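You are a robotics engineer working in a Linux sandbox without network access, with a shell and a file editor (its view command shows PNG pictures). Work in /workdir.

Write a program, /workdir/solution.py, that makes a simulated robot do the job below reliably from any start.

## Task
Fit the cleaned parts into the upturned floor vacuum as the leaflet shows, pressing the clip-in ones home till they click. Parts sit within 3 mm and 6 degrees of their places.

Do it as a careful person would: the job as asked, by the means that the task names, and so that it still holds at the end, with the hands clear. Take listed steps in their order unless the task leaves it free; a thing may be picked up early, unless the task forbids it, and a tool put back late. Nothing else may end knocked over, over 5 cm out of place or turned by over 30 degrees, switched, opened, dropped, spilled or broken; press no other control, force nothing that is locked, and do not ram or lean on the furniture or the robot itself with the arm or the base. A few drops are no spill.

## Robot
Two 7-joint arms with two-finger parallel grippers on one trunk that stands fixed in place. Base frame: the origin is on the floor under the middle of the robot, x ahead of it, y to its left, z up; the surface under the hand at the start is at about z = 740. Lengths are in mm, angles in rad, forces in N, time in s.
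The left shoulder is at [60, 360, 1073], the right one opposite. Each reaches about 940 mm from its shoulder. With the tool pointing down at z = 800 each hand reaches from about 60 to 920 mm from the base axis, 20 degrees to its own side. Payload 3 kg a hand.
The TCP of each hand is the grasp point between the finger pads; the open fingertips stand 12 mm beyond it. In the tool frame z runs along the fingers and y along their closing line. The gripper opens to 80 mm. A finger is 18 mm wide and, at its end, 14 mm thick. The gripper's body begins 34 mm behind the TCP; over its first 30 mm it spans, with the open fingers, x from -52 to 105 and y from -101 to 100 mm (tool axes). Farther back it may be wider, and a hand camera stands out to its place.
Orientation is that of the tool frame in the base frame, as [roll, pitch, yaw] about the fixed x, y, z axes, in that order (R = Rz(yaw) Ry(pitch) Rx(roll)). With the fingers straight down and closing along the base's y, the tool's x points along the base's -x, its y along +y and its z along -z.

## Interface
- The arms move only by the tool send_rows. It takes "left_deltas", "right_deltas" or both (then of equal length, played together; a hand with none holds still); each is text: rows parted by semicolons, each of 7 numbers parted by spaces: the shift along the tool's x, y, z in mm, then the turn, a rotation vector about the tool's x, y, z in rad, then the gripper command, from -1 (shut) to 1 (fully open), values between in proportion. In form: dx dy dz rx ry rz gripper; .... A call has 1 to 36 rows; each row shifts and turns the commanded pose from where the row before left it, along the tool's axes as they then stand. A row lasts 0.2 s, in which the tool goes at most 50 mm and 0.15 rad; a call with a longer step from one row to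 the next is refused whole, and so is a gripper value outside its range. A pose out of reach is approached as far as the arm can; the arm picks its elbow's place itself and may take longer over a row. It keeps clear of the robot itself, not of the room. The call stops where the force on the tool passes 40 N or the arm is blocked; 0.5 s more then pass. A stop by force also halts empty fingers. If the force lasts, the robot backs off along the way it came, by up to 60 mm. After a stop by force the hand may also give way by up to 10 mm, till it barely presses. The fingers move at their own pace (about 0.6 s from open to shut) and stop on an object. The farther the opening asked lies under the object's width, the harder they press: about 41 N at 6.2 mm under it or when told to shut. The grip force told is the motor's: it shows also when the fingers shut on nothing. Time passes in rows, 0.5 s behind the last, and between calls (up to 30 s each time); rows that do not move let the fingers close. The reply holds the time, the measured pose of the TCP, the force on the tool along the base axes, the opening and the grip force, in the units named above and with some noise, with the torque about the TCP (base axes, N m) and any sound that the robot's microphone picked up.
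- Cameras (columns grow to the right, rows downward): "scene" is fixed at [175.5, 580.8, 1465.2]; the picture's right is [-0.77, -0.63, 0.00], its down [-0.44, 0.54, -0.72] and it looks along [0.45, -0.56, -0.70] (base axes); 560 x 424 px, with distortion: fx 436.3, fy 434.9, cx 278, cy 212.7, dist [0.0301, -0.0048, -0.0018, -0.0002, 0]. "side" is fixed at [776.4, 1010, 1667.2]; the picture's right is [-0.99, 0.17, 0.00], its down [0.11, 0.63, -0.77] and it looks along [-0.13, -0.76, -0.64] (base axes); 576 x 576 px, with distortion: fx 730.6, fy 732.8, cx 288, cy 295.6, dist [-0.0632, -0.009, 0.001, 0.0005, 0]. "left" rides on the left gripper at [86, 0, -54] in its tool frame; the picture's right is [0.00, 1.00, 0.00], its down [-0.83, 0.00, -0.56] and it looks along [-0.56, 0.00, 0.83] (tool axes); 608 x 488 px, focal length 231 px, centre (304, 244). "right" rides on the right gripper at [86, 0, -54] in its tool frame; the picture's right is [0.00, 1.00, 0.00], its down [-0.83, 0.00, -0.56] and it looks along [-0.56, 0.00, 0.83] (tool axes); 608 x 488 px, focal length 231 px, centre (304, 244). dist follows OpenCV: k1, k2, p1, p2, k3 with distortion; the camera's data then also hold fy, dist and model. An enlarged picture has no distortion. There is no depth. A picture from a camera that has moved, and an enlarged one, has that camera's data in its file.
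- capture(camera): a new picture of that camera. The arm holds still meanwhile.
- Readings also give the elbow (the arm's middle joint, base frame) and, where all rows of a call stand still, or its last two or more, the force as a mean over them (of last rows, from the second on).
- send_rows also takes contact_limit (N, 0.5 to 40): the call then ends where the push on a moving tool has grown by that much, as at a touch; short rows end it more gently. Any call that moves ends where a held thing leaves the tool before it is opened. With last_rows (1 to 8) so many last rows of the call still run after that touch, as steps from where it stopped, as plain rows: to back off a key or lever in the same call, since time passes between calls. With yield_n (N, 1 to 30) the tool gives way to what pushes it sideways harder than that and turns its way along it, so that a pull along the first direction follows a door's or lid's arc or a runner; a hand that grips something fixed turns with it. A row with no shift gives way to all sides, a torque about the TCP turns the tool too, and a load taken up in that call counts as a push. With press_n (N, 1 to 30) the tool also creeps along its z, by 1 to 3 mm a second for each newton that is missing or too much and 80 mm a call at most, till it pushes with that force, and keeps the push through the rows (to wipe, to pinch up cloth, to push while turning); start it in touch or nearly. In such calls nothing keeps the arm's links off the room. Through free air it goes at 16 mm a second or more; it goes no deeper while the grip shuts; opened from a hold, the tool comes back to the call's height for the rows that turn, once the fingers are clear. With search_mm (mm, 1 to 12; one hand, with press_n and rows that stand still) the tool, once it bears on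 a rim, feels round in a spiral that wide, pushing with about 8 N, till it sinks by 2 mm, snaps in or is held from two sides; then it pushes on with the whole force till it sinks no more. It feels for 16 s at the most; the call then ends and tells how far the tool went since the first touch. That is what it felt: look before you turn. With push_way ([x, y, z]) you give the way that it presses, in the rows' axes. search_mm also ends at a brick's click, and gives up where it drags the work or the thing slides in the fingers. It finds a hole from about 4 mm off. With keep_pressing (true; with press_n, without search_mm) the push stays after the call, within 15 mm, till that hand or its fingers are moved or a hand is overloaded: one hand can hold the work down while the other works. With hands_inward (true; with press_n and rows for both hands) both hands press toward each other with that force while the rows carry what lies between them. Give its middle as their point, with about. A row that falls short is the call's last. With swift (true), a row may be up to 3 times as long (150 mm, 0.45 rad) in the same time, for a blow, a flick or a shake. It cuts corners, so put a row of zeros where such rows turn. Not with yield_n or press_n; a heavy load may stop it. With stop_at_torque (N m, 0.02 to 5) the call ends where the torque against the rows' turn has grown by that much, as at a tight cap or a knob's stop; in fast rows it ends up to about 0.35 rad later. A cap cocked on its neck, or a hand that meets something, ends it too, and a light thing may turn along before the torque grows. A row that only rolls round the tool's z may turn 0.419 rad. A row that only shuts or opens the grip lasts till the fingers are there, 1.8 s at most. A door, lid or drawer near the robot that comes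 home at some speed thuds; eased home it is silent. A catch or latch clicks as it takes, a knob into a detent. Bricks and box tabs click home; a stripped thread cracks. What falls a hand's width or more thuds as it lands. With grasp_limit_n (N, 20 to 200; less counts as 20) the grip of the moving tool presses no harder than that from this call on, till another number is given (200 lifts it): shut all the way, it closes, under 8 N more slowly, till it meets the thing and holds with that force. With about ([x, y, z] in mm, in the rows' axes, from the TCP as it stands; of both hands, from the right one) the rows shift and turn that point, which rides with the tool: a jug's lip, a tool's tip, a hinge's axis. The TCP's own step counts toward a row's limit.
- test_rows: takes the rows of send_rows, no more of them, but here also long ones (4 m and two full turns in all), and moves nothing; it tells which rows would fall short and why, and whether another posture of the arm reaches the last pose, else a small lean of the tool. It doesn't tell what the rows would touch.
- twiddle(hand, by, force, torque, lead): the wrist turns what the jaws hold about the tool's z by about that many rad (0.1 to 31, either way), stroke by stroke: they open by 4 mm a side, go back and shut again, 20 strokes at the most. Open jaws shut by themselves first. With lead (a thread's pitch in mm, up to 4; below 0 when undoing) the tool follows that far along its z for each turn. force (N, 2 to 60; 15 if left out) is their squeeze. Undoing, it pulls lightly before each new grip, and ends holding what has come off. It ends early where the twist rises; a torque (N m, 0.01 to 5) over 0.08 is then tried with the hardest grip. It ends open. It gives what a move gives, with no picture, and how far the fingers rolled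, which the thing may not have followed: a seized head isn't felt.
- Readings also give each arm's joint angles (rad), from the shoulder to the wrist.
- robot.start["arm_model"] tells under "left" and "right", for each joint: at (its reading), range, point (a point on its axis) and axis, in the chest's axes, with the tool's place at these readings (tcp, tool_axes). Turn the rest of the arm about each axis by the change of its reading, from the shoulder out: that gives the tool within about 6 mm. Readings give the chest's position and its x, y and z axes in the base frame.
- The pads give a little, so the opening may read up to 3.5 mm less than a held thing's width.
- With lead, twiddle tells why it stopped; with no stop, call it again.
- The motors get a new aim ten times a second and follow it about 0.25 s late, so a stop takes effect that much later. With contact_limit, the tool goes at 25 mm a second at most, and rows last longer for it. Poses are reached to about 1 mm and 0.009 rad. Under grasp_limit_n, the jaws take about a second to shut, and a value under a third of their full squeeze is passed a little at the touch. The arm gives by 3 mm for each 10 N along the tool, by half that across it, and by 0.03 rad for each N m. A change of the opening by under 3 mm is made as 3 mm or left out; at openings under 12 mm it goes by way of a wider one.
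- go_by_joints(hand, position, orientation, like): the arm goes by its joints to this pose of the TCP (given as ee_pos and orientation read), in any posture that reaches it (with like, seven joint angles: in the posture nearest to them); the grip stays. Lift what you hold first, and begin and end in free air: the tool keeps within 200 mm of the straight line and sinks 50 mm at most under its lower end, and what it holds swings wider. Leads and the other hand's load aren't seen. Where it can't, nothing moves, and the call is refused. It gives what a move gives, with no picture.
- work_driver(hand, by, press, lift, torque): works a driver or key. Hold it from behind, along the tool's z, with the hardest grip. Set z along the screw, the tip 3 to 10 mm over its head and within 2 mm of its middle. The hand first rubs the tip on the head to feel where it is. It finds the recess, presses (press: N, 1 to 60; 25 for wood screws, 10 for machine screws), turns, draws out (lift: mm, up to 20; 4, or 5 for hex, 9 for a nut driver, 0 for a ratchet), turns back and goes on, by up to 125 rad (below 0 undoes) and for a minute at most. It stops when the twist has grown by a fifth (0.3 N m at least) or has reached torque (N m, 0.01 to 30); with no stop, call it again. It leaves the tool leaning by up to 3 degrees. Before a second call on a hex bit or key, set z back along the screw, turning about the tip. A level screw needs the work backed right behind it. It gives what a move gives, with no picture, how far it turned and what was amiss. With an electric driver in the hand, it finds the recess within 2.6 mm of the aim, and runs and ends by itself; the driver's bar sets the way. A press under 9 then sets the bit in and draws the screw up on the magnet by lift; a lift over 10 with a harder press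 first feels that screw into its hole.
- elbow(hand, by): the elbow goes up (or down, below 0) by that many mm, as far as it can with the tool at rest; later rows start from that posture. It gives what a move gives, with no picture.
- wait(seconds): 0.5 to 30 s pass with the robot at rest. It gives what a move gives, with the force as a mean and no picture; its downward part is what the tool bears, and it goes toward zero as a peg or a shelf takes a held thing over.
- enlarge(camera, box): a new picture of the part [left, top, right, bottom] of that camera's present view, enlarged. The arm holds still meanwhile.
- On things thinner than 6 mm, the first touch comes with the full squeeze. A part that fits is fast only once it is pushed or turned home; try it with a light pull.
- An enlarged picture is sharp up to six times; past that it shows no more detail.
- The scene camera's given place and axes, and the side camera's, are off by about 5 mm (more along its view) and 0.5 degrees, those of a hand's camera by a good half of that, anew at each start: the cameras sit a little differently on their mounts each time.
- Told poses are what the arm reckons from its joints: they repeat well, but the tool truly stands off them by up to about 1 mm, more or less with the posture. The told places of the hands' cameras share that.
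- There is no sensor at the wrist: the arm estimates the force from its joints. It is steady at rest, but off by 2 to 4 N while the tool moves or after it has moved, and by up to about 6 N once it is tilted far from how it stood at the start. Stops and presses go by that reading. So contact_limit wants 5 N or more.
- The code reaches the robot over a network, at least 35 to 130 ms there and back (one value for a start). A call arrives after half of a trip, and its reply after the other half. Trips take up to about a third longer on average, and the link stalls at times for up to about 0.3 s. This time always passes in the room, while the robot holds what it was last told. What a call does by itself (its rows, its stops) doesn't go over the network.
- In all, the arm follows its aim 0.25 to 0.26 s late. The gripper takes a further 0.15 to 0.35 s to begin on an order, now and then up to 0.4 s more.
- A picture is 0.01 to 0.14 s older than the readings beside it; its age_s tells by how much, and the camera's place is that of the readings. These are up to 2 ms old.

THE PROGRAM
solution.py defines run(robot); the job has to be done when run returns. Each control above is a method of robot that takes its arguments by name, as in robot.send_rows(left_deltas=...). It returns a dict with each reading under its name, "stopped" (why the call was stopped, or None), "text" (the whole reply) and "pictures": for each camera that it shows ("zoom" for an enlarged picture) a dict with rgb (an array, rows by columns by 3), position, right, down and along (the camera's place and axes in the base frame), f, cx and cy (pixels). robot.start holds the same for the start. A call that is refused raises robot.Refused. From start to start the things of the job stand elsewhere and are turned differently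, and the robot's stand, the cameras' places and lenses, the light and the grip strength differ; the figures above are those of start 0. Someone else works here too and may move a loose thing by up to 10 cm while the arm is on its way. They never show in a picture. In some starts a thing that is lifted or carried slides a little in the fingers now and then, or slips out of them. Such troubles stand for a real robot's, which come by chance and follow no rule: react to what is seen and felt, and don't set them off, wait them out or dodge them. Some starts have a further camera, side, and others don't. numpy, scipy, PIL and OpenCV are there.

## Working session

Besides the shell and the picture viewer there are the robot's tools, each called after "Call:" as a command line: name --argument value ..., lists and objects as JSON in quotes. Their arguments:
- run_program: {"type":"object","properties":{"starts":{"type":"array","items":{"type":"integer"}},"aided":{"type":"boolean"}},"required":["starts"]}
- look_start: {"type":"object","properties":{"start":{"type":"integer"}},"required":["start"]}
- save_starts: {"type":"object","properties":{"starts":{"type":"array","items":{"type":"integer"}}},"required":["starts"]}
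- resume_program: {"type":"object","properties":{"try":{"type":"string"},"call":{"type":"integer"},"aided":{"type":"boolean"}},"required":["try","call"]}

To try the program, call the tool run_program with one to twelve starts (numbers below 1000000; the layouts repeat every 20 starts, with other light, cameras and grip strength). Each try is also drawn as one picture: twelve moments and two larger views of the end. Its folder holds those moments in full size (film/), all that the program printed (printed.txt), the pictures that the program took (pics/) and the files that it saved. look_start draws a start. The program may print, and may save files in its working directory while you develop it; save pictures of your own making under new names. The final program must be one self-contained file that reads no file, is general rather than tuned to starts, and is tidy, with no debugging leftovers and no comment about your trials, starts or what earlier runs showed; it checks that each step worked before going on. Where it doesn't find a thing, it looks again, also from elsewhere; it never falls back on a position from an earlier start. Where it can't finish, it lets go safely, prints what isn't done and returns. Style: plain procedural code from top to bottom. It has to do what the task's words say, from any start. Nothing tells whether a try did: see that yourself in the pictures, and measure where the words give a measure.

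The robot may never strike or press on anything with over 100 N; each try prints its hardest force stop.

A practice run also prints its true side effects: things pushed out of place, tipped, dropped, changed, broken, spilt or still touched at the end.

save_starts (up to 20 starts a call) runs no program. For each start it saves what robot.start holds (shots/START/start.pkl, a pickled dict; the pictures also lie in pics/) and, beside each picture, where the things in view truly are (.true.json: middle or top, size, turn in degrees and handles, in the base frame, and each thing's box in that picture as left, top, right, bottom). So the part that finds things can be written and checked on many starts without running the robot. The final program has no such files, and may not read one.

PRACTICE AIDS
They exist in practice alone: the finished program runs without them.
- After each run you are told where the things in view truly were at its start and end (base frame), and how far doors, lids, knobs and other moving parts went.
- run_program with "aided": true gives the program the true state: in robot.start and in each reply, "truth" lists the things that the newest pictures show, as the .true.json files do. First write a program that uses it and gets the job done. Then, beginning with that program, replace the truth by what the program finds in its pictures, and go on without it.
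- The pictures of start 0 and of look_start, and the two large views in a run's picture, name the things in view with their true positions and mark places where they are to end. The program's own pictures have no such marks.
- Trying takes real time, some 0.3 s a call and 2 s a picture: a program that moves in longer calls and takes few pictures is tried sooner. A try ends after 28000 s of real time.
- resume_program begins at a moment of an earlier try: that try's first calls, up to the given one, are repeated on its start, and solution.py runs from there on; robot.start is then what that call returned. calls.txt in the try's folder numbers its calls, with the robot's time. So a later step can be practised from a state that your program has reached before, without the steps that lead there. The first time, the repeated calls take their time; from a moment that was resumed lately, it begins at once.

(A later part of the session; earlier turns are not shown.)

```bash
cd /workdir && cat src/c_find.py src/d_move.py
```

```text
# ---------------------------------------------------------------- finding things in a plan of the table

CELL, MAP_CORNER, MAP_CELLS = 2.0, np.array([100.0, -760.0]), (530, 760)
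PLAN = np.stack(np.indices(MAP_CELLS), axis=-1) * CELL + MAP_CORNER
LEAFLET_DEPTH, LEAFLET_HEIGHT = 193, 265


def cells_of(points):
    return (points[..., :2] - MAP_CORNER) / CELL


def disc(radius):
    return cv2.getStructuringElement(cv2.MORPH_ELLIPSE, (2 * int(round(radius / CELL)) + 1,) * 2)


def lay_flat(view, image, z):
    """An image of the view as it falls on the level z of the plan."""
    lens = np.array([[view["f"], 0, view["centre"][0]], [0, view["f"], view["centre"][1]], [0, 0, 1]])
    level = np.array([[0, CELL, MAP_CORNER[0]], [CELL, 0, MAP_CORNER[1]], [0, 0, z], [0, 0, 1]])
    return cv2.warpPerspective(image, lens @ inverse(camera_of(view))[:3] @ level, MAP_CELLS[::-1],
                               flags=cv2.INTER_LINEAR | cv2.WARP_INVERSE_MAP)


def plan_of(views, images, z, hiding=()):
    """The mean of the views' images on the level z; steep views count most."""
    total, weights = np.zeros((2, *MAP_CELLS), np.float32)
    for view, image in zip(views, images):
        eye = camera_of(view)[:3, 3]
        slant = np.hypot(PLAN[:, :1, 0] - eye[0], PLAN[:1, :, 1] - eye[1]) / max(eye[2] - z, 1)
        weight = lay_flat(view, open_pixels(view, hiding).astype(np.float32), z) * ramp(slant, 1.6, 0.3).astype(np.float32) ** 2
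        total += weight * lay_flat(view, image, z)
        weights += weight
    return total / (weights + 0.01)


def colour_plan(views, colour, z, hiding=()):
    return plan_of(views, [view["colours"][colour] for view in views], z, hiding)


def largest_patch(mask):
    _, labels, stats, _ = cv2.connectedComponentsWithStats(mask.astype(np.uint8))
    return labels == 1 + np.argmax(stats[1:, cv2.CC_STAT_AREA]) if len(stats) > 1 else labels > 0


def find_mat(views):
    seen = cv2.morphologyEx((colour_plan(views, "mat", S["table"]) > 0.5).astype(np.uint8), cv2.MORPH_OPEN, disc(8))
    seen = seen & largest_patch(cv2.dilate(seen, disc(50)))
    mat = np.zeros(MAP_CELLS, np.uint8)
    if seen.any():
        fill(mat, np.argwhere(seen)[:, ::-1], 1)
    return mat


def facing(views, point, count, hiding=()):
    """The views that show a point best."""
    rated = []
    for view in views:
        camera = camera_of(view)
        if sample(open_pixels(view, hiding), project(view, [[point]]))[0, 0]:
            rated.append((np.linalg.norm((point - camera[:3, 3]) * [2, 2, 1]), view))
    return [view for _, view in sorted(rated, key=lambda entry: entry[0])[:count]]


def find_chassis(views):
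    """The chassis' pose from its round grey deck and the pattern of its pockets, or None."""
    z = S["table"] + DECK_HEIGHT
    radius = np.hypot(*(np.indices((161, 161)) - 80)) * CELL
    inside, outside = abs(radius - CHASSIS_RADIUS + 10) < 7, abs(radius - CHASSIS_RADIUS - 12) < 7
    score = cv2.filter2D(colour_plan(views, "white", z), -1, inside / inside.sum() - outside / outside.sum()) * S["mat"]
    centre = shift(*PLAN.reshape(-1, 2)[np.argmax(score)], z)
    light = plan_of(views, [view["light"] for view in views], z)
    points, ways = chassis_edges()

    def contrast(pose):
        deck, off = (sample(light, cells_of(apply(pose, points + side * ways))[None, :, ::-1]) for side in (-3, 3))
        return -np.mean(np.clip(deck - off, -0.3, 0.3))

    views = facing(views, centre[:3, 3], 5)
    guesses = sorted((centre @ turn("z", yaw) for yaw in range(0, 360, 2)), key=contrast)
    other = next(pose for pose in guesses if angle_between(pose, guesses[0]) > 20)
    fits = [fit_pose(views, "chassis", pose, [6, 6, 6, .01, .01, 4], (7, 5, 3)) for pose in (guesses[0], other)]
    note("chassis found", score.max(), [(round(contrast(p), 3), round(s, 2)) for p, s, _ in fits])  #DEV
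    pose, support, _ = max(fits, key=lambda fit: fit[1])
    return pose if score.max() > 0.4 and support > 0.35 else None


def top_view(kind, pose):
    """A part seen from above: for each of its colours a template of the cells in that colour, and its usual height."""
    colours = sorted({colour for colour, _ in SHAPES[kind]} - {"steel"})
    pieces = sorted(zip(pieces_at(kind, pose), SHAPES[kind]), key=lambda entry: entry[0][:, 2].max())
    half = int(max(np.linalg.norm(corners[:, :2], axis=1).max() for corners, _ in pieces) / CELL) + 8
    labels, heights = np.zeros((2, 8 * half + 4, 8 * half + 4), np.float32)
    for corners, (colour, _) in pieces:
        pixels = corners[:, 1::-1] / CELL * 4 + 4 * half + 1.5
        fill(labels, pixels, colours.index(colour) + 1 if colour in colours else -1)
        fill(heights, pixels, float(corners[:, 2].max()))
    whole, *shares = (cv2.resize(mask.astype(np.float32), (2 * half + 1,) * 2, interpolation=cv2.INTER_AREA)
                      for mask in [labels != 0] + [labels == index + 1 for index in range(len(colours))])
    ring = cv2.dilate(whole, disc(12)) - cv2.dilate(whole, disc(2))
    weights = np.sqrt([share.sum() for share in shares])
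    return ({colour: (share / share.sum() - ring / ring.sum()) * weight / weights.sum()
             for colour, share, weight in zip(colours, shares, weights) if weight > 1}, np.median(heights[labels != 0]))


def guesses_for(views, kind, rest, floor, region, hiding):
    """The poses in a region of the plan at which a part, resting so on the level `floor`, matches the colours best."""
    templates, height = top_view(kind, rest)
    rows, columns = (slice(max(cells.min() - 50, 0), cells.max() + 50) for cells in np.nonzero(region))
    plans = {colour: colour_plan(views, colour, floor + height - 2, hiding)[rows, columns] for colour in templates}
    yaws = np.arange(0, 360, 10)
    scores = np.array([sum(cv2.filter2D(plans[colour], -1, template, borderType=cv2.BORDER_CONSTANT)
                           for colour, template in top_view(kind, turn("z", yaw) @ rest)[0].items() if colour in plans)
                       for yaw in yaws])
    best, places, poses = scores.max(axis=0) * region[rows, columns], PLAN[rows, columns], []
    while len(poses) < 6 and best.max() > 0.2:
        row, column = np.unravel_index(np.argmax(best), best.shape)
        poses.append(shift(*places[row, column], floor) @ turn("z", yaws[np.argmax(scores[:, row, column])]) @ rest)
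        best[np.linalg.norm(places - places[row, column], axis=2) < 40] = 0
    return poses


def own_colours(view, kind):
    return np.max([view["colours"][colour] for colour, _ in SHAPES[kind] if colour != "steel"], axis=0)


def likeness(view, kind, pose, hiding=()):
    """How far a part's colours fill its silhouette and end there: up to 1, or None if it is out of sight."""
    mask, shown = silhouette(view, pieces_at(kind, pose)), open_pixels(view, hiding) > 0
    if np.sum(shown & (mask > 0)) <= 0.3 * mask.sum() or mask.sum() < 30:
        return None
    distance = cv2.distanceTransform(1 - mask, cv2.DIST_L2, 3) / pixels_per_mm(view, pose[:3, 3])
    ring = shown & (distance > 2.5) & (distance < 9)
    rated = []
    for colour in {colour for colour, _ in SHAPES[kind]} - {"steel"}:
        area = shown & (silhouette(view, [apply(pose, corners) for name, corners in SHAPES[kind] if name == colour]) > 0)
        rated.append(view["colours"][colour][area].mean() if area.any() else 1.0)
    own = own_colours(view, kind)
    telling = next((view["colours"][colour] for colour, _ in SHAPES[kind] if colour in HUES), own)
    return float((own[shown & (mask > 0)].mean() - telling[ring].sum() / max(ring.sum(), 1)) * ramp(min(rated), -0.1, 0.1))


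def middle_of(kind, pose):
    return apply(pose, [0, 0, max(corners[:, 2].max() for _, corners in SHAPES[kind]) / 2])


def right_way_round(view, kind, pose):
    """Tells the cup's ends apart by its divider, and the filter's sides by its pleats."""
    def light(xs, ys, z):
        grid = np.dstack([*np.meshgrid(xs, ys), np.full((len(ys), len(xs)), z)])
        return sample(view["light"], project(view, apply(pose, grid)))

    def ridge(x):
        profile = np.median(light(x + np.arange(-7, 7.1, 0.5), np.arange(-18, 19, 2), 44), axis=0)
        return np.max(profile[8:-8] - np.maximum(profile[:-16], profile[16:]))

    if kind == "cup" and ridge(-13.6) > ridge(13.6):
        return pose @ turn("z", 180)
    if kind == "filter":
        top = light(np.arange(-12, 12, 0.5), np.arange(-12, 12, 0.5), 35)
        if np.abs(np.diff(top.mean(axis=1))).mean() > np.abs(np.diff(top.mean(axis=0))).mean():
            return pose @ turn("z", 90)
    return pose


def refined(views, kind, pose, hiding=()):
    """A resting part's pose, made exact on the views, and how sure it is that the part is there."""
    pose = right_way_round(views[0], kind, fit_pose(views, kind, pose, [6, 6, .01, .01, .01, 8], (7, 5, 3), hiding)[0])
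    return judged(views, kind, pose, [3, 3, .1, .01, .01, 3], hiding)


def judged(views, kind, pose, slack, hiding=()):
    pose, support, weakest = fit_pose(views, kind, pose, slack, (3, 2, 1.2), hiding)
    rated = [value for value in (likeness(view, kind, pose, hiding) for view in views) if value is not None]
    return pose, np.mean(rated or [0]) * np.sqrt(support * weakest)


def sightings(views, kind, floor, region, hiding):
    """Poses at which the views may show a part of this kind."""
    found = []
    for rest in resting_poses(kind):
        for pose in guesses_for(views, kind, rest, floor, region, hiding):
            near = facing(views, middle_of(kind, pose), 4, hiding)
            if near:
                pose, sure = refined(near, kind, pose, hiding)
                found.append({"kind": kind, "pose": pose, "sure": sure})
    return found


VOXEL, VOXELS = 3.0, np.array([110, 110, 50])


def colour_solid(views, colour, corner, ground):
    """In a grid above the known things: how well all views agree on a colour there that no known thing explains."""
    grid = corner + VOXEL * np.stack(np.indices(VOXELS), axis=-1).reshape(-1, VOXELS[2], 3)
    known = [apply(pose_of(thing), corners) for thing in S["things"] for name, corners in SHAPES[thing["kind"]] if name == colour]
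    logs = []
    for view in views:
        shown = sample(np.where(open_pixels(view, known), view["colours"][colour], np.float32(0.35)), project(view, grid), 0.35)
        logs.append(np.log(0.05 + 0.95 * np.where(under_deck(view, grid), 0.7, shown)))
    solid = np.exp(np.mean(logs, axis=0)) * (grid[..., 2] > sample(ground, cells_of(grid)[..., ::-1]) - 3)
    return np.pad(solid.reshape(VOXELS)[1:-1, 1:-1, 1:-1], 1)


def same_way_up(kind, pose):
    """Of the poses that look alike, the one that the grasps are made for."""
    if kind in ("wheel", "caster"):
        return min((pose @ turn("z", yaw) for yaw in range(0, 360, 180 if kind == "wheel" else 3)), key=lambda pose: pose[2, 0])
    rolls = range(0, 360, 90) if "roller" in kind else [0]
    return max((pose @ shift(z=14) @ turn("x", roll) @ shift(z=-14) for roll in rolls), key=lambda pose: pose[2, 2])


def tumbled_guesses(views, kind, near, ground):
    """The poses near a point, turned any way, at which a part fills the solids of its colours and nothing more."""
    random, middle = np.random.default_rng(0), middle_of(kind, np.eye(4))
    corner = np.r_[near[:2] - VOXEL * VOXELS[:2] / 2, S["table"] - 6]
    corners = np.vstack(pieces_at(kind, np.eye(4)))
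    cloud = random.uniform(corners.min(axis=0) - 10, corners.max(axis=0) + 10, (20000, 3))
    depths = np.array([np.max(cloud @ faces[:, :3].T + faces[:, 3], axis=1)
                       for faces in (ConvexHull(piece).equations for _, piece in SHAPES[kind])])
    names, probes = np.array([colour for colour, _ in SHAPES[kind]]), []
    for colour in sorted(set(names) - {"steel"}):
        depth, solid = depths[names == colour].min(axis=0), colour_solid(views, colour, corner, ground)
        weight = 1.0 if colour in HUES else 0.2 if colour == "white" else 0.4
        probes += [(solid, cloud[depth < 0.5][:50] - middle, weight),
                   (solid, cloud[(depth < 10) & (depths.min(axis=0) > 4)][:60] - middle, -0.8 * weight)]

    def score(turns, places):
        total = 0.01 * turns[:, 2, 2]
        for solid, points, weight in probes:
            cells = np.round((points @ turns.transpose(0, 2, 1) + places[:, None] - corner) / VOXEL).astype(int)
            total = total + weight * solid[tuple(np.moveaxis(np.clip(cells, 0, VOXELS - 1), -1, 0))].mean(axis=1)
        return total

    odds = max(probes, key=lambda probe: probe[2])[0].ravel() ** 4 + 1e-12
    places = corner + VOXEL * np.c_[np.unravel_index(random.choice(len(odds), 20000, p=odds / odds.sum()), VOXELS)]
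    angles = random.uniform(-np.pi, np.pi, (20000, 3)) * np.where(random.random((20000, 1)) < 0.5, [0.1, 0.1, 1], 1)
    turns = Rotation.from_euler("xyz", angles).as_matrix()
    best = np.argsort(-score(turns, places))[:200]
    turns, places = turns[best], places[best]
    for spread in np.geomspace(7, 0.6, 40):
        steps = random.normal(size=(8, 200, 6)) * spread * (np.arange(8) > 0)[:, None, None]
        turns = Rotation.from_rotvec(steps[..., 3:].reshape(-1, 3) / 35).as_matrix().reshape(8, 200, 3, 3) @ turns
        places = places + steps[..., :3]
        best = score(turns.reshape(-1, 3, 3), places.reshape(-1, 3)).reshape(8, 200).argmax(axis=0), np.arange(200)
        turns, places = turns[best], places[best]
    poses = []
    for index in np.argsort(-score(turns, places)):
        pose = shift(*places[index])
        pose[:3, :3] = turns[index]
        pose = same_way_up(kind, pose @ shift(*-middle))
        if len(poses) < 8 and all(apart(kind, pose, other) > 10 for other in poses):
            poses.append(pose)
    return poses


def apart(kind, a, b):
    """The farthest that any corner of a part lies apart between two poses."""
    return np.linalg.norm(np.vstack(pieces_at(kind, a)) - np.vstack(pieces_at(kind, b)), axis=1).max()


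def tumbled_sightings(views, kind, guesses):
    """Poses at which the views may show a part that doesn't rest on the table in its usual way."""
    found = []
    for pose in guesses:
        pose, sure = judged(views, kind, fit_pose(views, kind, pose, [5, 5, 5, 8, 8, 8], (7, 5, 3))[0], [2, 2, 2, 3, 3, 3])
        upright = kind in ("wheel", "caster") or pose[2, 2] > 0
        found.append({"kind": kind, "pose": right_way_round(views[0], kind, same_way_up(kind, pose)),
                      "sure": sure * (0.85 if upright else 0.7), "astray": True})
    return found


def footprint(pieces, margin=0):
    mask = np.zeros(MAP_CELLS, np.uint8)
    for piece in pieces:
        fill(mask, cells_of(piece)[:, ::-1], 1)
    return cv2.dilate(mask, disc(margin))


def table_pixels(view, tops):
    """1 where the line of sight reaches the mat, a known thing, or a wide smooth stretch of a neighbouring table."""
    chroma = cv2.blur(view["chroma"], (3, 3))
    smooth = np.hypot(*np.gradient(cv2.GaussianBlur(view["light"], (0, 0), 0.6))) < 0.016
    free = cv2.morphologyEx((view["colours"]["mat"] > 0.5).astype(np.uint8), cv2.MORPH_OPEN, np.ones((3, 3)))
    for colour, corners in tops:
        off = np.linalg.norm(chroma - colour, axis=2) / (0.05 + 0.25 * np.linalg.norm(colour))
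        top = (smooth | (np.linalg.norm(colour) > 0.2)) & (off < 1) & silhouette(view, [corners])
        _, labels, stats, _ = cv2.connectedComponentsWithStats(cv2.morphologyEx(top, cv2.MORPH_OPEN, disc(8)))
        free |= (labels > 0) & (stats[labels, cv2.CC_STAT_AREA] > 2500)
    for thing in S["things"]:
        shown = silhouette(view, pieces_at(thing["kind"], pose_of(thing)))
        free |= cv2.dilate(shown if "seat" in thing else shown & (own_colours(view, thing["kind"]) > 0.2), np.ones((5, 5)))
    return (free | silhouette(view, chassis_pieces())) & view["open"]


def add_leaflet(heights):
    """The widest hidden patch of the mat is the leaflet, which leans back from its foot."""
    patch = PLAN[largest_patch(cv2.morphologyEx((heights > 0) & cv2.erode(S["mat"], disc(12)), cv2.MORPH_OPEN, disc(24)))]
    if len(patch) < 2000:
        return
    edge = np.array([(patch[patch[:, 1] == y, 0].min(), y) for y in np.unique(patch[:, 1])])
    ways = [turn("z", yaw)[:2, :2] for yaw in np.arange(-30, 30.1, 0.5)]
    way = min(ways, key=lambda way: np.subtract(*np.percentile(edge @ way[:, 0], [55, 10])))
    depth, across = (edge @ way).T
    foot = np.percentile(depth, 25)
    low, high = np.percentile(across[depth < foot + 20], [0, 100])
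    depth, across = np.moveaxis(PLAN @ way, -1, 0)
    behind = (depth > foot - 10) & (across > low - 10) & (across < high + 10)
    heights[behind] = LEAFLET_HEIGHT * ramp(depth[behind], foot - 4, foot - 4 + LEAFLET_DEPTH)
    note("leaflet", foot, low, high, heading(way[:, 0]))  #DEV


def map_clutter(views):
    """The height of all else on the tables: each column of the plan is solid up to the first free line of sight."""
    (front, right), (back, left) = PLAN[S["mat"] > 0].min(axis=0), PLAN[S["mat"] > 0].max(axis=0)
    chroma = np.dstack([plan_of(views, [view["chroma"][..., k] for view in views], S["table"]) for k in (0, 1)])
    tops = []
    for edge, side in ((right, -1), (left, 1)):
        inward, beyond = PLAN[..., 0] - front, side * (PLAN[..., 1] - edge)
        border = (np.minimum(inward, beyond) > 8) & (np.minimum(inward, beyond) < 22) & (np.maximum(inward, beyond) < 300)
        corners = block((front + back) / 2, edge + side * 200, back - front, 410, S["table"], S["table"])
        tops += [(np.median(chroma[border], axis=0), corners)] if border.any() else []
    clear = [255 * table_pixels(view, tops) for view in views]
    S['clear'] = clear  #DEV
    heights, solid = np.zeros(MAP_CELLS, np.float32), np.ones(MAP_CELLS, bool)
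    for level in range(0, 280, 8):
        for view, free in zip(views, clear):
            solid &= lay_flat(view, free, S["table"] + level) < 200
        heights[solid] = level + 8
    heights = cv2.morphologyEx(heights, cv2.MORPH_OPEN, disc(6))
    heights[PLAN[..., 0] < front + 16] = 0
    add_leaflet(heights)
    heights[PLAN[..., 0] > back] = 700
    return heights


# ---------------------------------------------------------------- the arms

def call(control, **arguments):
    reply = getattr(S["robot"], control)(**arguments)
    if "left_ee_pos" in reply and control != "test_rows":
        S["now"] = reply
        S["snaps"] += any(sound in str(reply.get("heard")) for sound in ("snap", "click"))
    trace(control, arguments, reply)  #DEV
    return reply


def tool_of(hand):
    pose = shift(*(S["now"][hand + "_ee_pos"] + S["bias"][hand]))
    pose[:3, :3] = Rotation.from_euler("xyz", S["now"][hand + "_orientation"]).as_matrix()
    return S["offset"][hand] @ pose @ shift(z=S["longer"][hand])


def gap_of(hand):
    return S["now"][hand + "_finger_gap"]


def unit(vector):
    return vector / (np.linalg.norm(vector) + 1e-9)


def heading(vector):
    return np.degrees(np.arctan2(vector[1], vector[0]))


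def wrapped(degrees, middle=0.0):
    return (degrees - middle + 180) % 360 - 180 + middle


def raised(pose, height):
    return shift(z=height) @ pose


def posture(hand, pose):
    """Estimates how the arm stands at a tool pose: points on its axis, the tool's unwound yaw, and the strain."""
    shoulder, axis = S["shoulder"][hand], pose[:3, 2]
    flange = pose[:3, 3] - 207 * axis
    forearm = radial = unit((flange - shoulder) * [1, 1, 0])
    for _ in range(4):
        out = unit(forearm - (forearm @ axis) * axis)
        wrist = flange - 88 * out
        span = np.linalg.norm(wrist - shoulder)
        way = (wrist - shoulder) / span
        slant = np.arccos(np.clip((span ** 2 + 393 ** 2 - 327 ** 2) / (2 * span * 393), -1, 1)) + 0.21
        forearm = np.cos(slant) * way - np.sin(slant) * unit([0, 0, 1] - way[2] * way)
    middle = -45 if hand == "left" else 45
    roll = wrapped(np.degrees(np.arctan2(-pose[:3, 1] @ out, -pose[:3, 0] @ out)), middle)
    bend = np.degrees(np.arccos(np.clip(forearm @ axis, -1, 1))) * np.sign(out @ radial)
    margins = np.array([(712 - span) / 50, (span - 225) / 90, (158 - abs(roll - middle)) / 30, (bend - 12) / 20])
    strain = np.sum(np.clip(1 - margins, 0, None) ** 2) * 3 if margins.min() > 0 else np.inf
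    yaw = wrapped(heading(pose[:3, 1]) - 90, heading(out) + roll)
    return np.array([flange, wrist, wrist - 90 * forearm, wrist - 180 * forearm]), yaw, strain


def between(hand, start, goal, step=45.0, sweep=7.5):
    """Poses from start to goal in even steps, turning the way round that the wrist allows."""
    first, last = posture(hand, start)[1], posture(hand, goal)[1]
    if angle_between(start, goal) < 20:
        last = wrapped(last, first)
    lean = turn("z", -first)[:3, :3] @ start[:3, :3]
    tilt = Rotation.from_matrix(lean.T @ turn("z", -last)[:3, :3] @ goal[:3, :3]).as_rotvec()
    way = goal[:3, 3] - start[:3, 3]
    count = int(max(np.linalg.norm(way) / step, (abs(last - first) + np.degrees(np.linalg.norm(tilt))) / sweep)) + 1
    poses = []
    for share in np.arange(1, count + 1) / count:
        pose = shift(*(start[:3, 3] + share * way)) @ turn("z", first + share * (last - first))
        pose[:3, :3] = pose[:3, :3] @ lean @ Rotation.from_rotvec(share * tilt).as_matrix()
        poses.append(pose)
    return poses


def rows_along(hand, goals, step=45.0, sweep=7.5):
    poses = [tool_of(hand)]
    for goal in goals:
        poses += between(hand, poses[-1], goal, step, sweep)
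    moves = [inverse(a) @ b for a, b in zip(poses, poses[1:])]
    return [np.r_[move[:3, 3], Rotation.from_matrix(move[:3, :3]).as_rotvec()] for move in moves]


def deltas(hand, rows):
    grip = S["opening"][hand] / 40 - 1
    return {hand + "_deltas": ";".join(" ".join(f"{value:.5f}" for value in (*row, grip)) for row in rows)}


def in_reach(hand, goals):
    try:
        reply = call("test_rows", **deltas(hand, rows_along(hand, goals, 400, 50)))
    except S["robot"].Refused:
        return False
    return "fall short" not in reply["text"]


def move(hand, *goals, step=45.0, **options):
    """Goes through the goals in straight lines. Returns why it stopped early, or None."""
    rows = rows_along(hand, goals, step) + [np.zeros(6)]
    for first in range(0, len(rows), 36):
        stopped = call("send_rows", **deltas(hand, rows[first:first + 36]), **options)["stopped"]
        if stopped:
            return stopped
    return None


def set_opening(hand, opening):
    S["opening"][hand] = float(np.clip(opening, 0, 80))
    call("send_rows", **deltas(hand, [np.zeros(6)] * 3))


def look(hand, points=None):
    """A view from the hand's camera, enlarged to the given points where that makes it sharper."""
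    tool, box = tool_of(hand), None
    if points is not None:
        pixels = project(S["lens"][hand], points, tool @ CAMERA_ON_TOOL @ S["mount"][hand])
        size = S["lens"][hand]["size"]
        low, high = np.clip(pixels.min(axis=0), 0, size), np.clip(pixels.max(axis=0), 0, size)
        half = size / 2 * np.clip(np.max((high - low + 12) / size), 1 / 6, 1)
        middle = np.clip((low + high) / 2, half, size - half)
        if half[0] < 0.45 * size[0]:
            box = [int(round(value)) for value in (*(middle - half), *(middle + half))]
    picture = call("enlarge", camera=hand, box=box)["pictures"]["zoom"] if box else call("capture", camera=hand)["pictures"][hand]
    record(picture, hand, tool, gap_of(hand))  #DEV
    view = make_view(picture, hand, gap_of(hand))
    # The told places of tool and camera disagree by a millimetre or so; all is reckoned from the camera's.
    S["bias"][hand] = S["bias"][hand] + 0.4 * (view["tool"] - tool_of(hand))[:3, 3]
    return view
```

```bash
cd /workdir && cat src/e_plan.py
```

```text
# ---------------------------------------------------------------- room for the hand

def skin(x, y, z, step):
    """Points all over the faces of the box with the given ranges."""
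    axes = [np.linspace(low, high, int((high - low) / step) + 2) for low, high in (x, y, z)]
    points = np.stack(np.meshgrid(*axes), axis=-1).reshape(-1, 3)
    return points[np.any((points == points.min(axis=0)) | (points == points.max(axis=0)), axis=1)]


FINGER = np.vstack([skin((-9, 9), (0, 14), (-8, 12), 4), skin((-10, 10), (0, 21), (-20, -8), 5),
                    skin((-12, 12), (0, 28), (-34, -20), 5)])
HAND_BODY = np.vstack([skin((-21, 21), (-104, 104), (-112, -34), 11), skin((-52, -28), (-16, 16), (-86, -48), 11),
                       skin((-44, 44), (-98, 44), (-160, -112), 14), skin((28, 73), (-8, 8), (-104, -74), 12),
                       apply(shift(91, 0, -70) @ turn("y", -34), skin((-14, 14), (-13, 13), (-13, 13), 9))])
ARM_LINK = lathe((1, -65), (33, -56), (56, -33), (65, 0), sides=16)


def chassis_pieces():
    posts = [block(x, -78, 8, 8, 0, 8) for x in (-82, 82)]
    return [apply(S["chassis"], piece) for piece in [lathe((CHASSIS_RADIUS, -DECK_HEIGHT), (CHASSIS_RADIUS, 0))] + posts]


def pose_of(thing):
    return S["chassis"] @ thing["seat"] if "seat" in thing else thing["pose"]


def others(*left_out):
    return [piece for thing in S["things"] if not any(thing is other for other in left_out)
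            for piece in pieces_at(thing["kind"], pose_of(thing))]


def known_heights(*left_out):
    """The height of the chassis, with its pockets, and of the parts."""
    deck, things = np.full((2, *MAP_CELLS), S["table"], np.float32)
    pockets = [block(x, y, length - 2, width - 2, floor, floor) for x, y, length, width, _, floor in POCKETS]
    pockets = [apply(S["chassis"], piece) for piece in pockets + [block(0, 8, 148, 3, -14, -14)]]
    for image, pieces in ((deck, chassis_pieces() + pockets), (things, sorted(others(*left_out), key=lambda p: p[:, 2].max()))):
        for piece in pieces:
            fill(image, cells_of(piece)[:, ::-1], float(piece[:, 2].max()))
    return np.maximum(deck, things)


def height_maps(*left_out):
    """The height of all that stands on the table, widened a little for the fingers and more for the rest."""
    heights = np.maximum(known_heights(*left_out), S["table"] + S["clutter"])
    maps = {name: cv2.dilate(heights, disc(radius)) for name, radius in (("fingers", 2), ("body", 6), ("ease", 16))}
    return dict(maps, travel=np.maximum(maps["body"], S["table"] + 72))


def headroom(heights, points):
    cells = np.clip(np.round(cells_of(points)).astype(int), 0, np.array(MAP_CELLS) - 1)
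    return float(np.min(points[:, 2] - heights[cells[:, 0], cells[:, 1]]))


def finger_points(pose, opening):
    one = FINGER + [0, opening / 2, 0]
    return apply(pose, np.vstack([one, one * [1, -1, 1]]))


def body_points(pose, joints):
    return np.vstack([apply(pose, HAND_BODY)] + [ARM_LINK + joint for joint in joints])


def lifted_clear(hand, pose, maps, load=None):
    """The pose, raised till the arm and its load pass over all that is under them."""
    points = [body_points(pose, posture(hand, pose)[0]), finger_points(pose, S["opening"][hand])]
    points += [] if load is None else [apply(pose, load)]
    return raised(pose, max(0, 14 - headroom(maps["travel"], np.vstack(points))))


def routes(hand, start, goal, maps, load=None):
    """Ways to the goal, the best first: up just as far as things demand, across, and down."""
    middle = (start[:3, 3] + goal[:3, 3]) / 2
    inward = unit((S["shoulder"][hand] - middle) * [1, 1, 0])
    found = []
    for detour in (0, 70, 150, -100):
        level = [raised(pose, -pose[2, 3]) for pose in (start, goal)]
        poses = [level[0]] + between(hand, *level, 20, 8)
        bulge = np.minimum(1, 3 * np.minimum(np.linspace(0, 1, len(poses)), np.linspace(1, 0, len(poses))))
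        poses = [shift(*(detour * share * inward)) @ pose for pose, share in zip(poses, bulge)]
        height = min(start[2, 3], goal[2, 3])
        for pose in poses:
            height = lifted_clear(hand, raised(pose, height), maps, load)[2, 3]
        third = len(poses) // 3
        corners = [raised(pose, height) for pose in (poses[0], poses[third], poses[-1 - third], poses[-1])]
        strain = max(min(posture(hand, raised(pose, height))[2], 100) for pose in poses)
        found.append((height + abs(detour) / 4 + 3 * strain, corners + [goal]))
    return [way for _, way in sorted(found, key=lambda entry: entry[0])]


# ---------------------------------------------------------------- choosing grasps

def resting_poses(kind):
    """How a part can rest on the table, with its middle over the origin."""
    poses = []
    for lean in [np.eye(4)] * (kind != "caster") + [turn("y", 90)] * (kind in ("wheel", "caster")):
        corners = np.vstack(pieces_at(kind, lean))
        middle = (corners.min(axis=0) + corners.max(axis=0)) / 2 if lean[2, 2] < 0.5 else np.zeros(3)
        poses.append(shift(-middle[0], -middle[1], -corners[:, 2].min()) @ lean)
    return poses


def from_above(x, y, tips, closing, width, cost=0.0, pitches=(0, -15, 15, 30, -30, 45)):
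    """Grasps of a standing part, with the fingertips reaching down to the height `tips`."""
    grasps = []
    for flip in (0, 180):
        for pitch in pitches:
            sine, cosine = np.sin(np.radians(pitch)), np.cos(np.radians(pitch))
            pose = (shift(x, y, tips) @ turn("z", closing + flip) @ shift(7 * sine, 0, 12 * cosine + 9 * abs(sine))
                    @ turn("y", pitch) @ DOWN)
            grasps.append({"pose": pose, "width": width, "cost": cost + (pitch / 15) ** 2})
    return grasps


def from_the_side(x, z, width):
    """Grasps that close along a part's y and lean between its top and the side that is up while it lies."""
    return [{"pose": shift(-x, 0, z) @ turn("y", -lean) @ turn("z", flip) @ DOWN, "width": width, "cost": 0.0}
            for lean in (33, 37, 45, 53, 57) for flip in (0, 180)]


def while_lying(kind, grasps):
    return [dict(grasp, pose=inverse(resting_poses(kind)[-1]) @ grasp["pose"]) for grasp in grasps]


def along_length(tips, width, offsets, y=0.0):
    return [grasp for x in offsets for grasp in from_above(x, y, tips, 0, width, abs(x) / 8)]


def roller_grasps():
    """By the body, best near an end; by an end plate; and by a plate that has come to lie askew in its slot."""
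    grasps = [grasp for x, cost in ((-45, 0), (45, 0), (-22, 8), (22, 8), (0, 10)) for grasp in from_above(x, 0, 9.5, 0, 26, cost)]
    for x in (-69.5, 69.5):
        grasps += [grasp for tips in (16, 20) for grasp in from_above(x, 0, tips, 0, 28, tips / 2 - 2, (0,))]
        grasps += [dict(grasp, pose=shift(z=14) @ turn("x", roll) @ grasp["pose"])
                   for roll in (-22, 22) for grasp in from_above(x, 0, 2, 0, 31, 20, (0,))]
    return grasps


def clear_of_part(kind, grasp):
    """Whether the gripper's body and camera stay off the part that it holds."""
    points = apply(grasp["pose"], HAND_BODY)
    return all(np.max(points @ faces[:, :3].T + faces[:, 3], axis=1).min() > 2
               for faces in (ConvexHull(corners).equations for _, corners in SHAPES[kind]))


GRASPS = {
    "battery": along_length(11, 30, (0, -14, 14)) + from_above(0, 0, 11, 90, 72, 3) + from_above(0, 0, 15.2, 0, 30, 8, (0,)),
    "cover": from_above(0, 0, 5.8, 0, 12) + from_above(0, 0, 5.8, 90, 36, 1),
    "rubber roller": roller_grasps(),
    "bristle roller": roller_grasps(),
    "guard": along_length(4, 10, (0, -10, 10), -36) + along_length(4, 10, (0, -10, 10), 36),
    "cup": along_length(32, 50, (0, -18, 18)) + from_above(13.6, 0, 30, 90, 2.6, 4),
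    "filter": from_above(0, 0, 25, 0, 42) + from_above(0, 0, 25, 90, 39),
    "lid": along_length(5.8, 50, (0, -16, 16)),
    "wheel": from_above(0, 0, 38, 90, 17) + from_the_side(8, 24, 76)
    + while_lying("wheel", from_above(-10, 0, 12, 0, 76) + from_above(-10, 0, 21, 0, 76, 6) + from_above(0, 0, 12, 90, 60.6, 2)),
    "brush": [dict(grasp, pose=turn("z", arm) @ grasp["pose"]) for arm in (0, 120, 240)
              for grasp in from_above(6.5, 0, 3.5, 0, 24)],
    "caster": from_the_side(5.5, 26, 24) + while_lying("caster", from_above(4, 0, 5, 0, 24) + [
        grasp for x, closing, width in ((2, 28, 27), (2, -28, 27), (0, 60, 33), (0, -60, 33), (0, 90, 35))
        for grasp in from_above(x, 0, 4, closing, width, 12, (0, -15, 15))]),
}
GRASPS = {kind: [grasp for grasp in grasps if clear_of_part(kind, grasp)] for kind, grasps in GRASPS.items()}
# Where the fingertips press on a part: the spots along it, the height of its top, the hand's turns and its opening.
PRESSES = {kind: [[press for closing in closings for press in from_above(x, 0, top, closing, width, 0, (0,))] for x in spots]
           for kind, spots, top, closings, width in (
               ("battery", [0], 21, (0, 90), 0), ("cover", [0], 14, (0, 90), 0),
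               ("rubber roller", [-69.5, 69.5], 28, (0, 90), 0), ("bristle roller", [-69.5, 69.5], 28, (0, 90), 0),
               ("guard", [0], 12, (0,), 58), ("cup", [0], 43.3, (0,), 36), ("filter", [0], 35.5, (0, 90), 0),
               ("lid", [0], 12.8, (0, 90), 0), ("wheel", [0], 59.7, (0, 90), 0), ("brush", [0], 16, (0, 60, 120), 0),
               ("caster", [0], 34.5, (0, 60, 120), 0))}
# How far above its seat a part begins to enter it, and how far it may slide down once it is let go.
ENTRY = {"battery": 21.5, "cover": 3, "rubber roller": 24, "bristle roller": 24, "guard": 3, "cup": 35.5, "filter": 41.6,
         "lid": 5, "wheel": 34, "brush": 8, "caster": 13}
MOST_FALL = {"battery": 17, "cover": 2, "rubber roller": 20, "bristle roller": 20, "guard": 1.5, "cup": 8, "filter": 20,
             "lid": 2, "wheel": 9, "brush": 2, "caster": 5}
# The way along the chassis' y from the divider between the rollers to each roller's outer wall.
OUTWARD = {"rubber roller": 1, "bristle roller": -1}
CLIP_IN = ("cover", "guard", "lid", "wheel", "brush", "caster")


def opening_for(grasp, spare):
    return min(grasp["width"] + 2 * spare, 80)


def shortfall(tool, grasp, maps, spare=3):
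    """How far above a pose the hand has to stay so that its open fingers touch nothing."""
    return max(0.0, 1 - headroom(maps["fingers"], finger_points(tool, opening_for(grasp, spare))))


def grasp_cost(hand, grasp, pose, maps, allowance):
    """How awkward it is to hold a part so at this pose; on the chassis the hand may stop short of it."""
    tool = pose @ grasp["pose"]
    if tool[2, 2] > -0.5 or abs(tool[2, 1]) > 0.65:
        return np.inf
    short = shortfall(tool, grasp, maps, 3 if allowance else 5)
    if short > allowance:
        return np.inf
    tool = raised(tool, short)
    joints, _, strain = posture(hand, tool)
    body = body_points(tool, joints)
    if strain == np.inf or headroom(maps["body"], body) < 4:
        return np.inf
    crowding = np.clip(12 - headroom(maps["ease"], body), 0, 12) / 4
    crowding += 0 if allowance else 2 * (headroom(maps["body"], finger_points(tool, opening_for(grasp, 5))) < 1)
    return strain + crowding + grasp["cost"] / 2 + short / 5 + 15 * abs(tool[2, 1])


def most_short(thing):
    return min(MOST_FALL[thing["kind"]], 6) * ("astray" in thing)


def ease_of_taking(thing, maps):
    return min(grasp_cost(hand, grasp, thing["pose"], maps, most_short(thing)) for hand in HANDS for grasp in GRASPS[thing["kind"]])


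def room_below(maps, height):
    """For each cell of the plan, the distance to the nearest thing that stands higher than this over the table."""
    return cv2.distanceTransform((maps["fingers"] < S["table"] + height).astype(np.uint8), cv2.DIST_L2, 5) * CELL


def free_spots(maps, near, apart_by=0):
    """Roomy places on the mat, the handiest to a point first."""
    room = room_below(maps, 3)
    inland = cv2.distanceTransform(S["mat"], cv2.DIST_L2, 5) * CELL
    reach = np.min([abs(np.linalg.norm(PLAN - S["shoulder"][hand][:2], axis=2) - 520) for hand in HANDS], axis=0)
    distance = np.linalg.norm(PLAN - near[:2], axis=2)
    score = np.minimum(room, 150) - np.clip(reach - 60, 0, None) / 2 - distance / 10
    score[(inland < 65) | (room < 45) | (distance < apart_by)] = -np.inf
    spots = []
    while len(spots) < 5 and score.max() > -np.inf:
        spots.append(PLAN.reshape(-1, 2)[np.argmax(score)])
        score[np.linalg.norm(PLAN - spots[-1], axis=2) < 90] = -np.inf
    return spots


def transfers(thing, seats, spots=()):
    """The first moves of the ways that bring a part to a seat, by way of the spots if need be; with no seats, to a spot."""
    kind, maps = thing["kind"], height_maps(thing)
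    holds = [(hand, grasp) for hand in HANDS for grasp in GRASPS[kind]]
    stops = []
    for spot in spots:
        for rest in resting_poses(kind):
            for yaw in range(0, 360, 30):
                stop = shift(*spot, S["table"]) @ turn("z", yaw) @ rest
                if headroom(maps["body"], apply(stop, outline_points(kind))) > -2:
                    stops.append(stop)
    poses = [thing["pose"]] + seats + stops
    shorts = [most_short(thing)] + [MOST_FALL[kind]] * len(seats) + [0] * len(stops)
    cost = np.array([[grasp_cost(hand, grasp, pose, maps, short) for hand, grasp in holds] for pose, short in zip(poses, shorts)])
    legs = np.min(cost[:, None] + cost[None], axis=2) + 10
    onward = np.array([np.inf] + [0.0] * len(seats) + [np.inf if seats else 0.0] * len(stops))
    for _ in range(3):
        onward[1:] = np.minimum(onward, np.min(legs + onward, axis=1))[1:]
    bias = [0.5 * (hand != S["active"]) + 4 * S["failed"].count((hand, id(grasp))) for hand, grasp in holds]
    total = cost[0] + cost + onward[:, None] + bias
    return [{"thing": thing, "hand": holds[hold][0], "grasp": holds[hold][1], "goal": poses[index],
             "seated": index <= len(seats), "cost": total[index, hold]}
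            for index, hold in zip(*np.unravel_index(np.argsort(total, axis=None)[:30], total.shape))
            if total[index, hold] < np.inf]


def drags(thing):
    """Ways to draw a part that can't be taken where it lies to where it can, with the fingertips pressed on its top."""
    kind, pose, maps = thing["kind"], thing["pose"], height_maps(thing)
    tops = [np.r_[piece[:, :2].mean(axis=0), piece[:, 2].max()] for piece in pieces_at(kind, pose)]
    spot = max(tops, key=lambda top: top[2] - np.linalg.norm((top - middle_of(kind, pose))[:2]) / 8)
    presses = [{"pose": inverse(pose) @ shift(*spot) @ turn("z", yaw) @ turn("y", pitch) @ shift(8 * np.sign(pitch), 0, 12) @ DOWN,
                "width": 0, "cost": (pitch / 15) ** 2} for yaw in range(0, 360, 15) for pitch in (0, -15, 15, 30, -30, 45)]
    holds = sorted(((grasp_cost(hand, press, pose, maps, 0), hand, press) for hand in HANDS for press in presses),
                   key=lambda hold: hold[0])
    outline, plans = apply(pose, outline_points(kind)), []
    room = np.minimum(room_below(maps, 45), 130) * cv2.erode(cv2.dilate(S["mat"], np.ones((1, 61), np.uint8)), disc(30))
    for length in (30, 60, 100):
        for way in (apply(turn("z", yaw), [length, 0, 0]) for yaw in range(0, 360, 20)):
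            path = [shift(*(way * share)) for share in np.linspace(0, 1, length // 10 + 1)]
            clear = [headroom(maps["fingers"], apply(step, outline)) > -3 for step in path]
            space = room[tuple(cells_of(spot + way).astype(int))]
            if not all(clear[1:]) or not space:
                continue
            ease = min(ease_of_taking(dict(thing, pose=path[-1] @ pose), maps), 60) + length / 20
            hold = next((hold for hold in holds[:40] if hold[0] < np.inf and all(
                grasp_cost(hold[1], hold[2], step @ pose, maps, 0) < np.inf for step in path[::-2])), None)
            if hold:
                plans.append({"thing": thing, "hand": hold[1], "grasp": hold[2], "goal": path[-1] @ pose, "seated": False,
                              "drag": True, "cost": ease + hold[0] - space / 10})
    return plans


def outline_points(kind):
    """Points all over the boxes round a part's pieces."""
    return np.vstack([skin(*zip(corners.min(axis=0), corners.max(axis=0)), 8) for _, corners in SHAPES[kind]])
```

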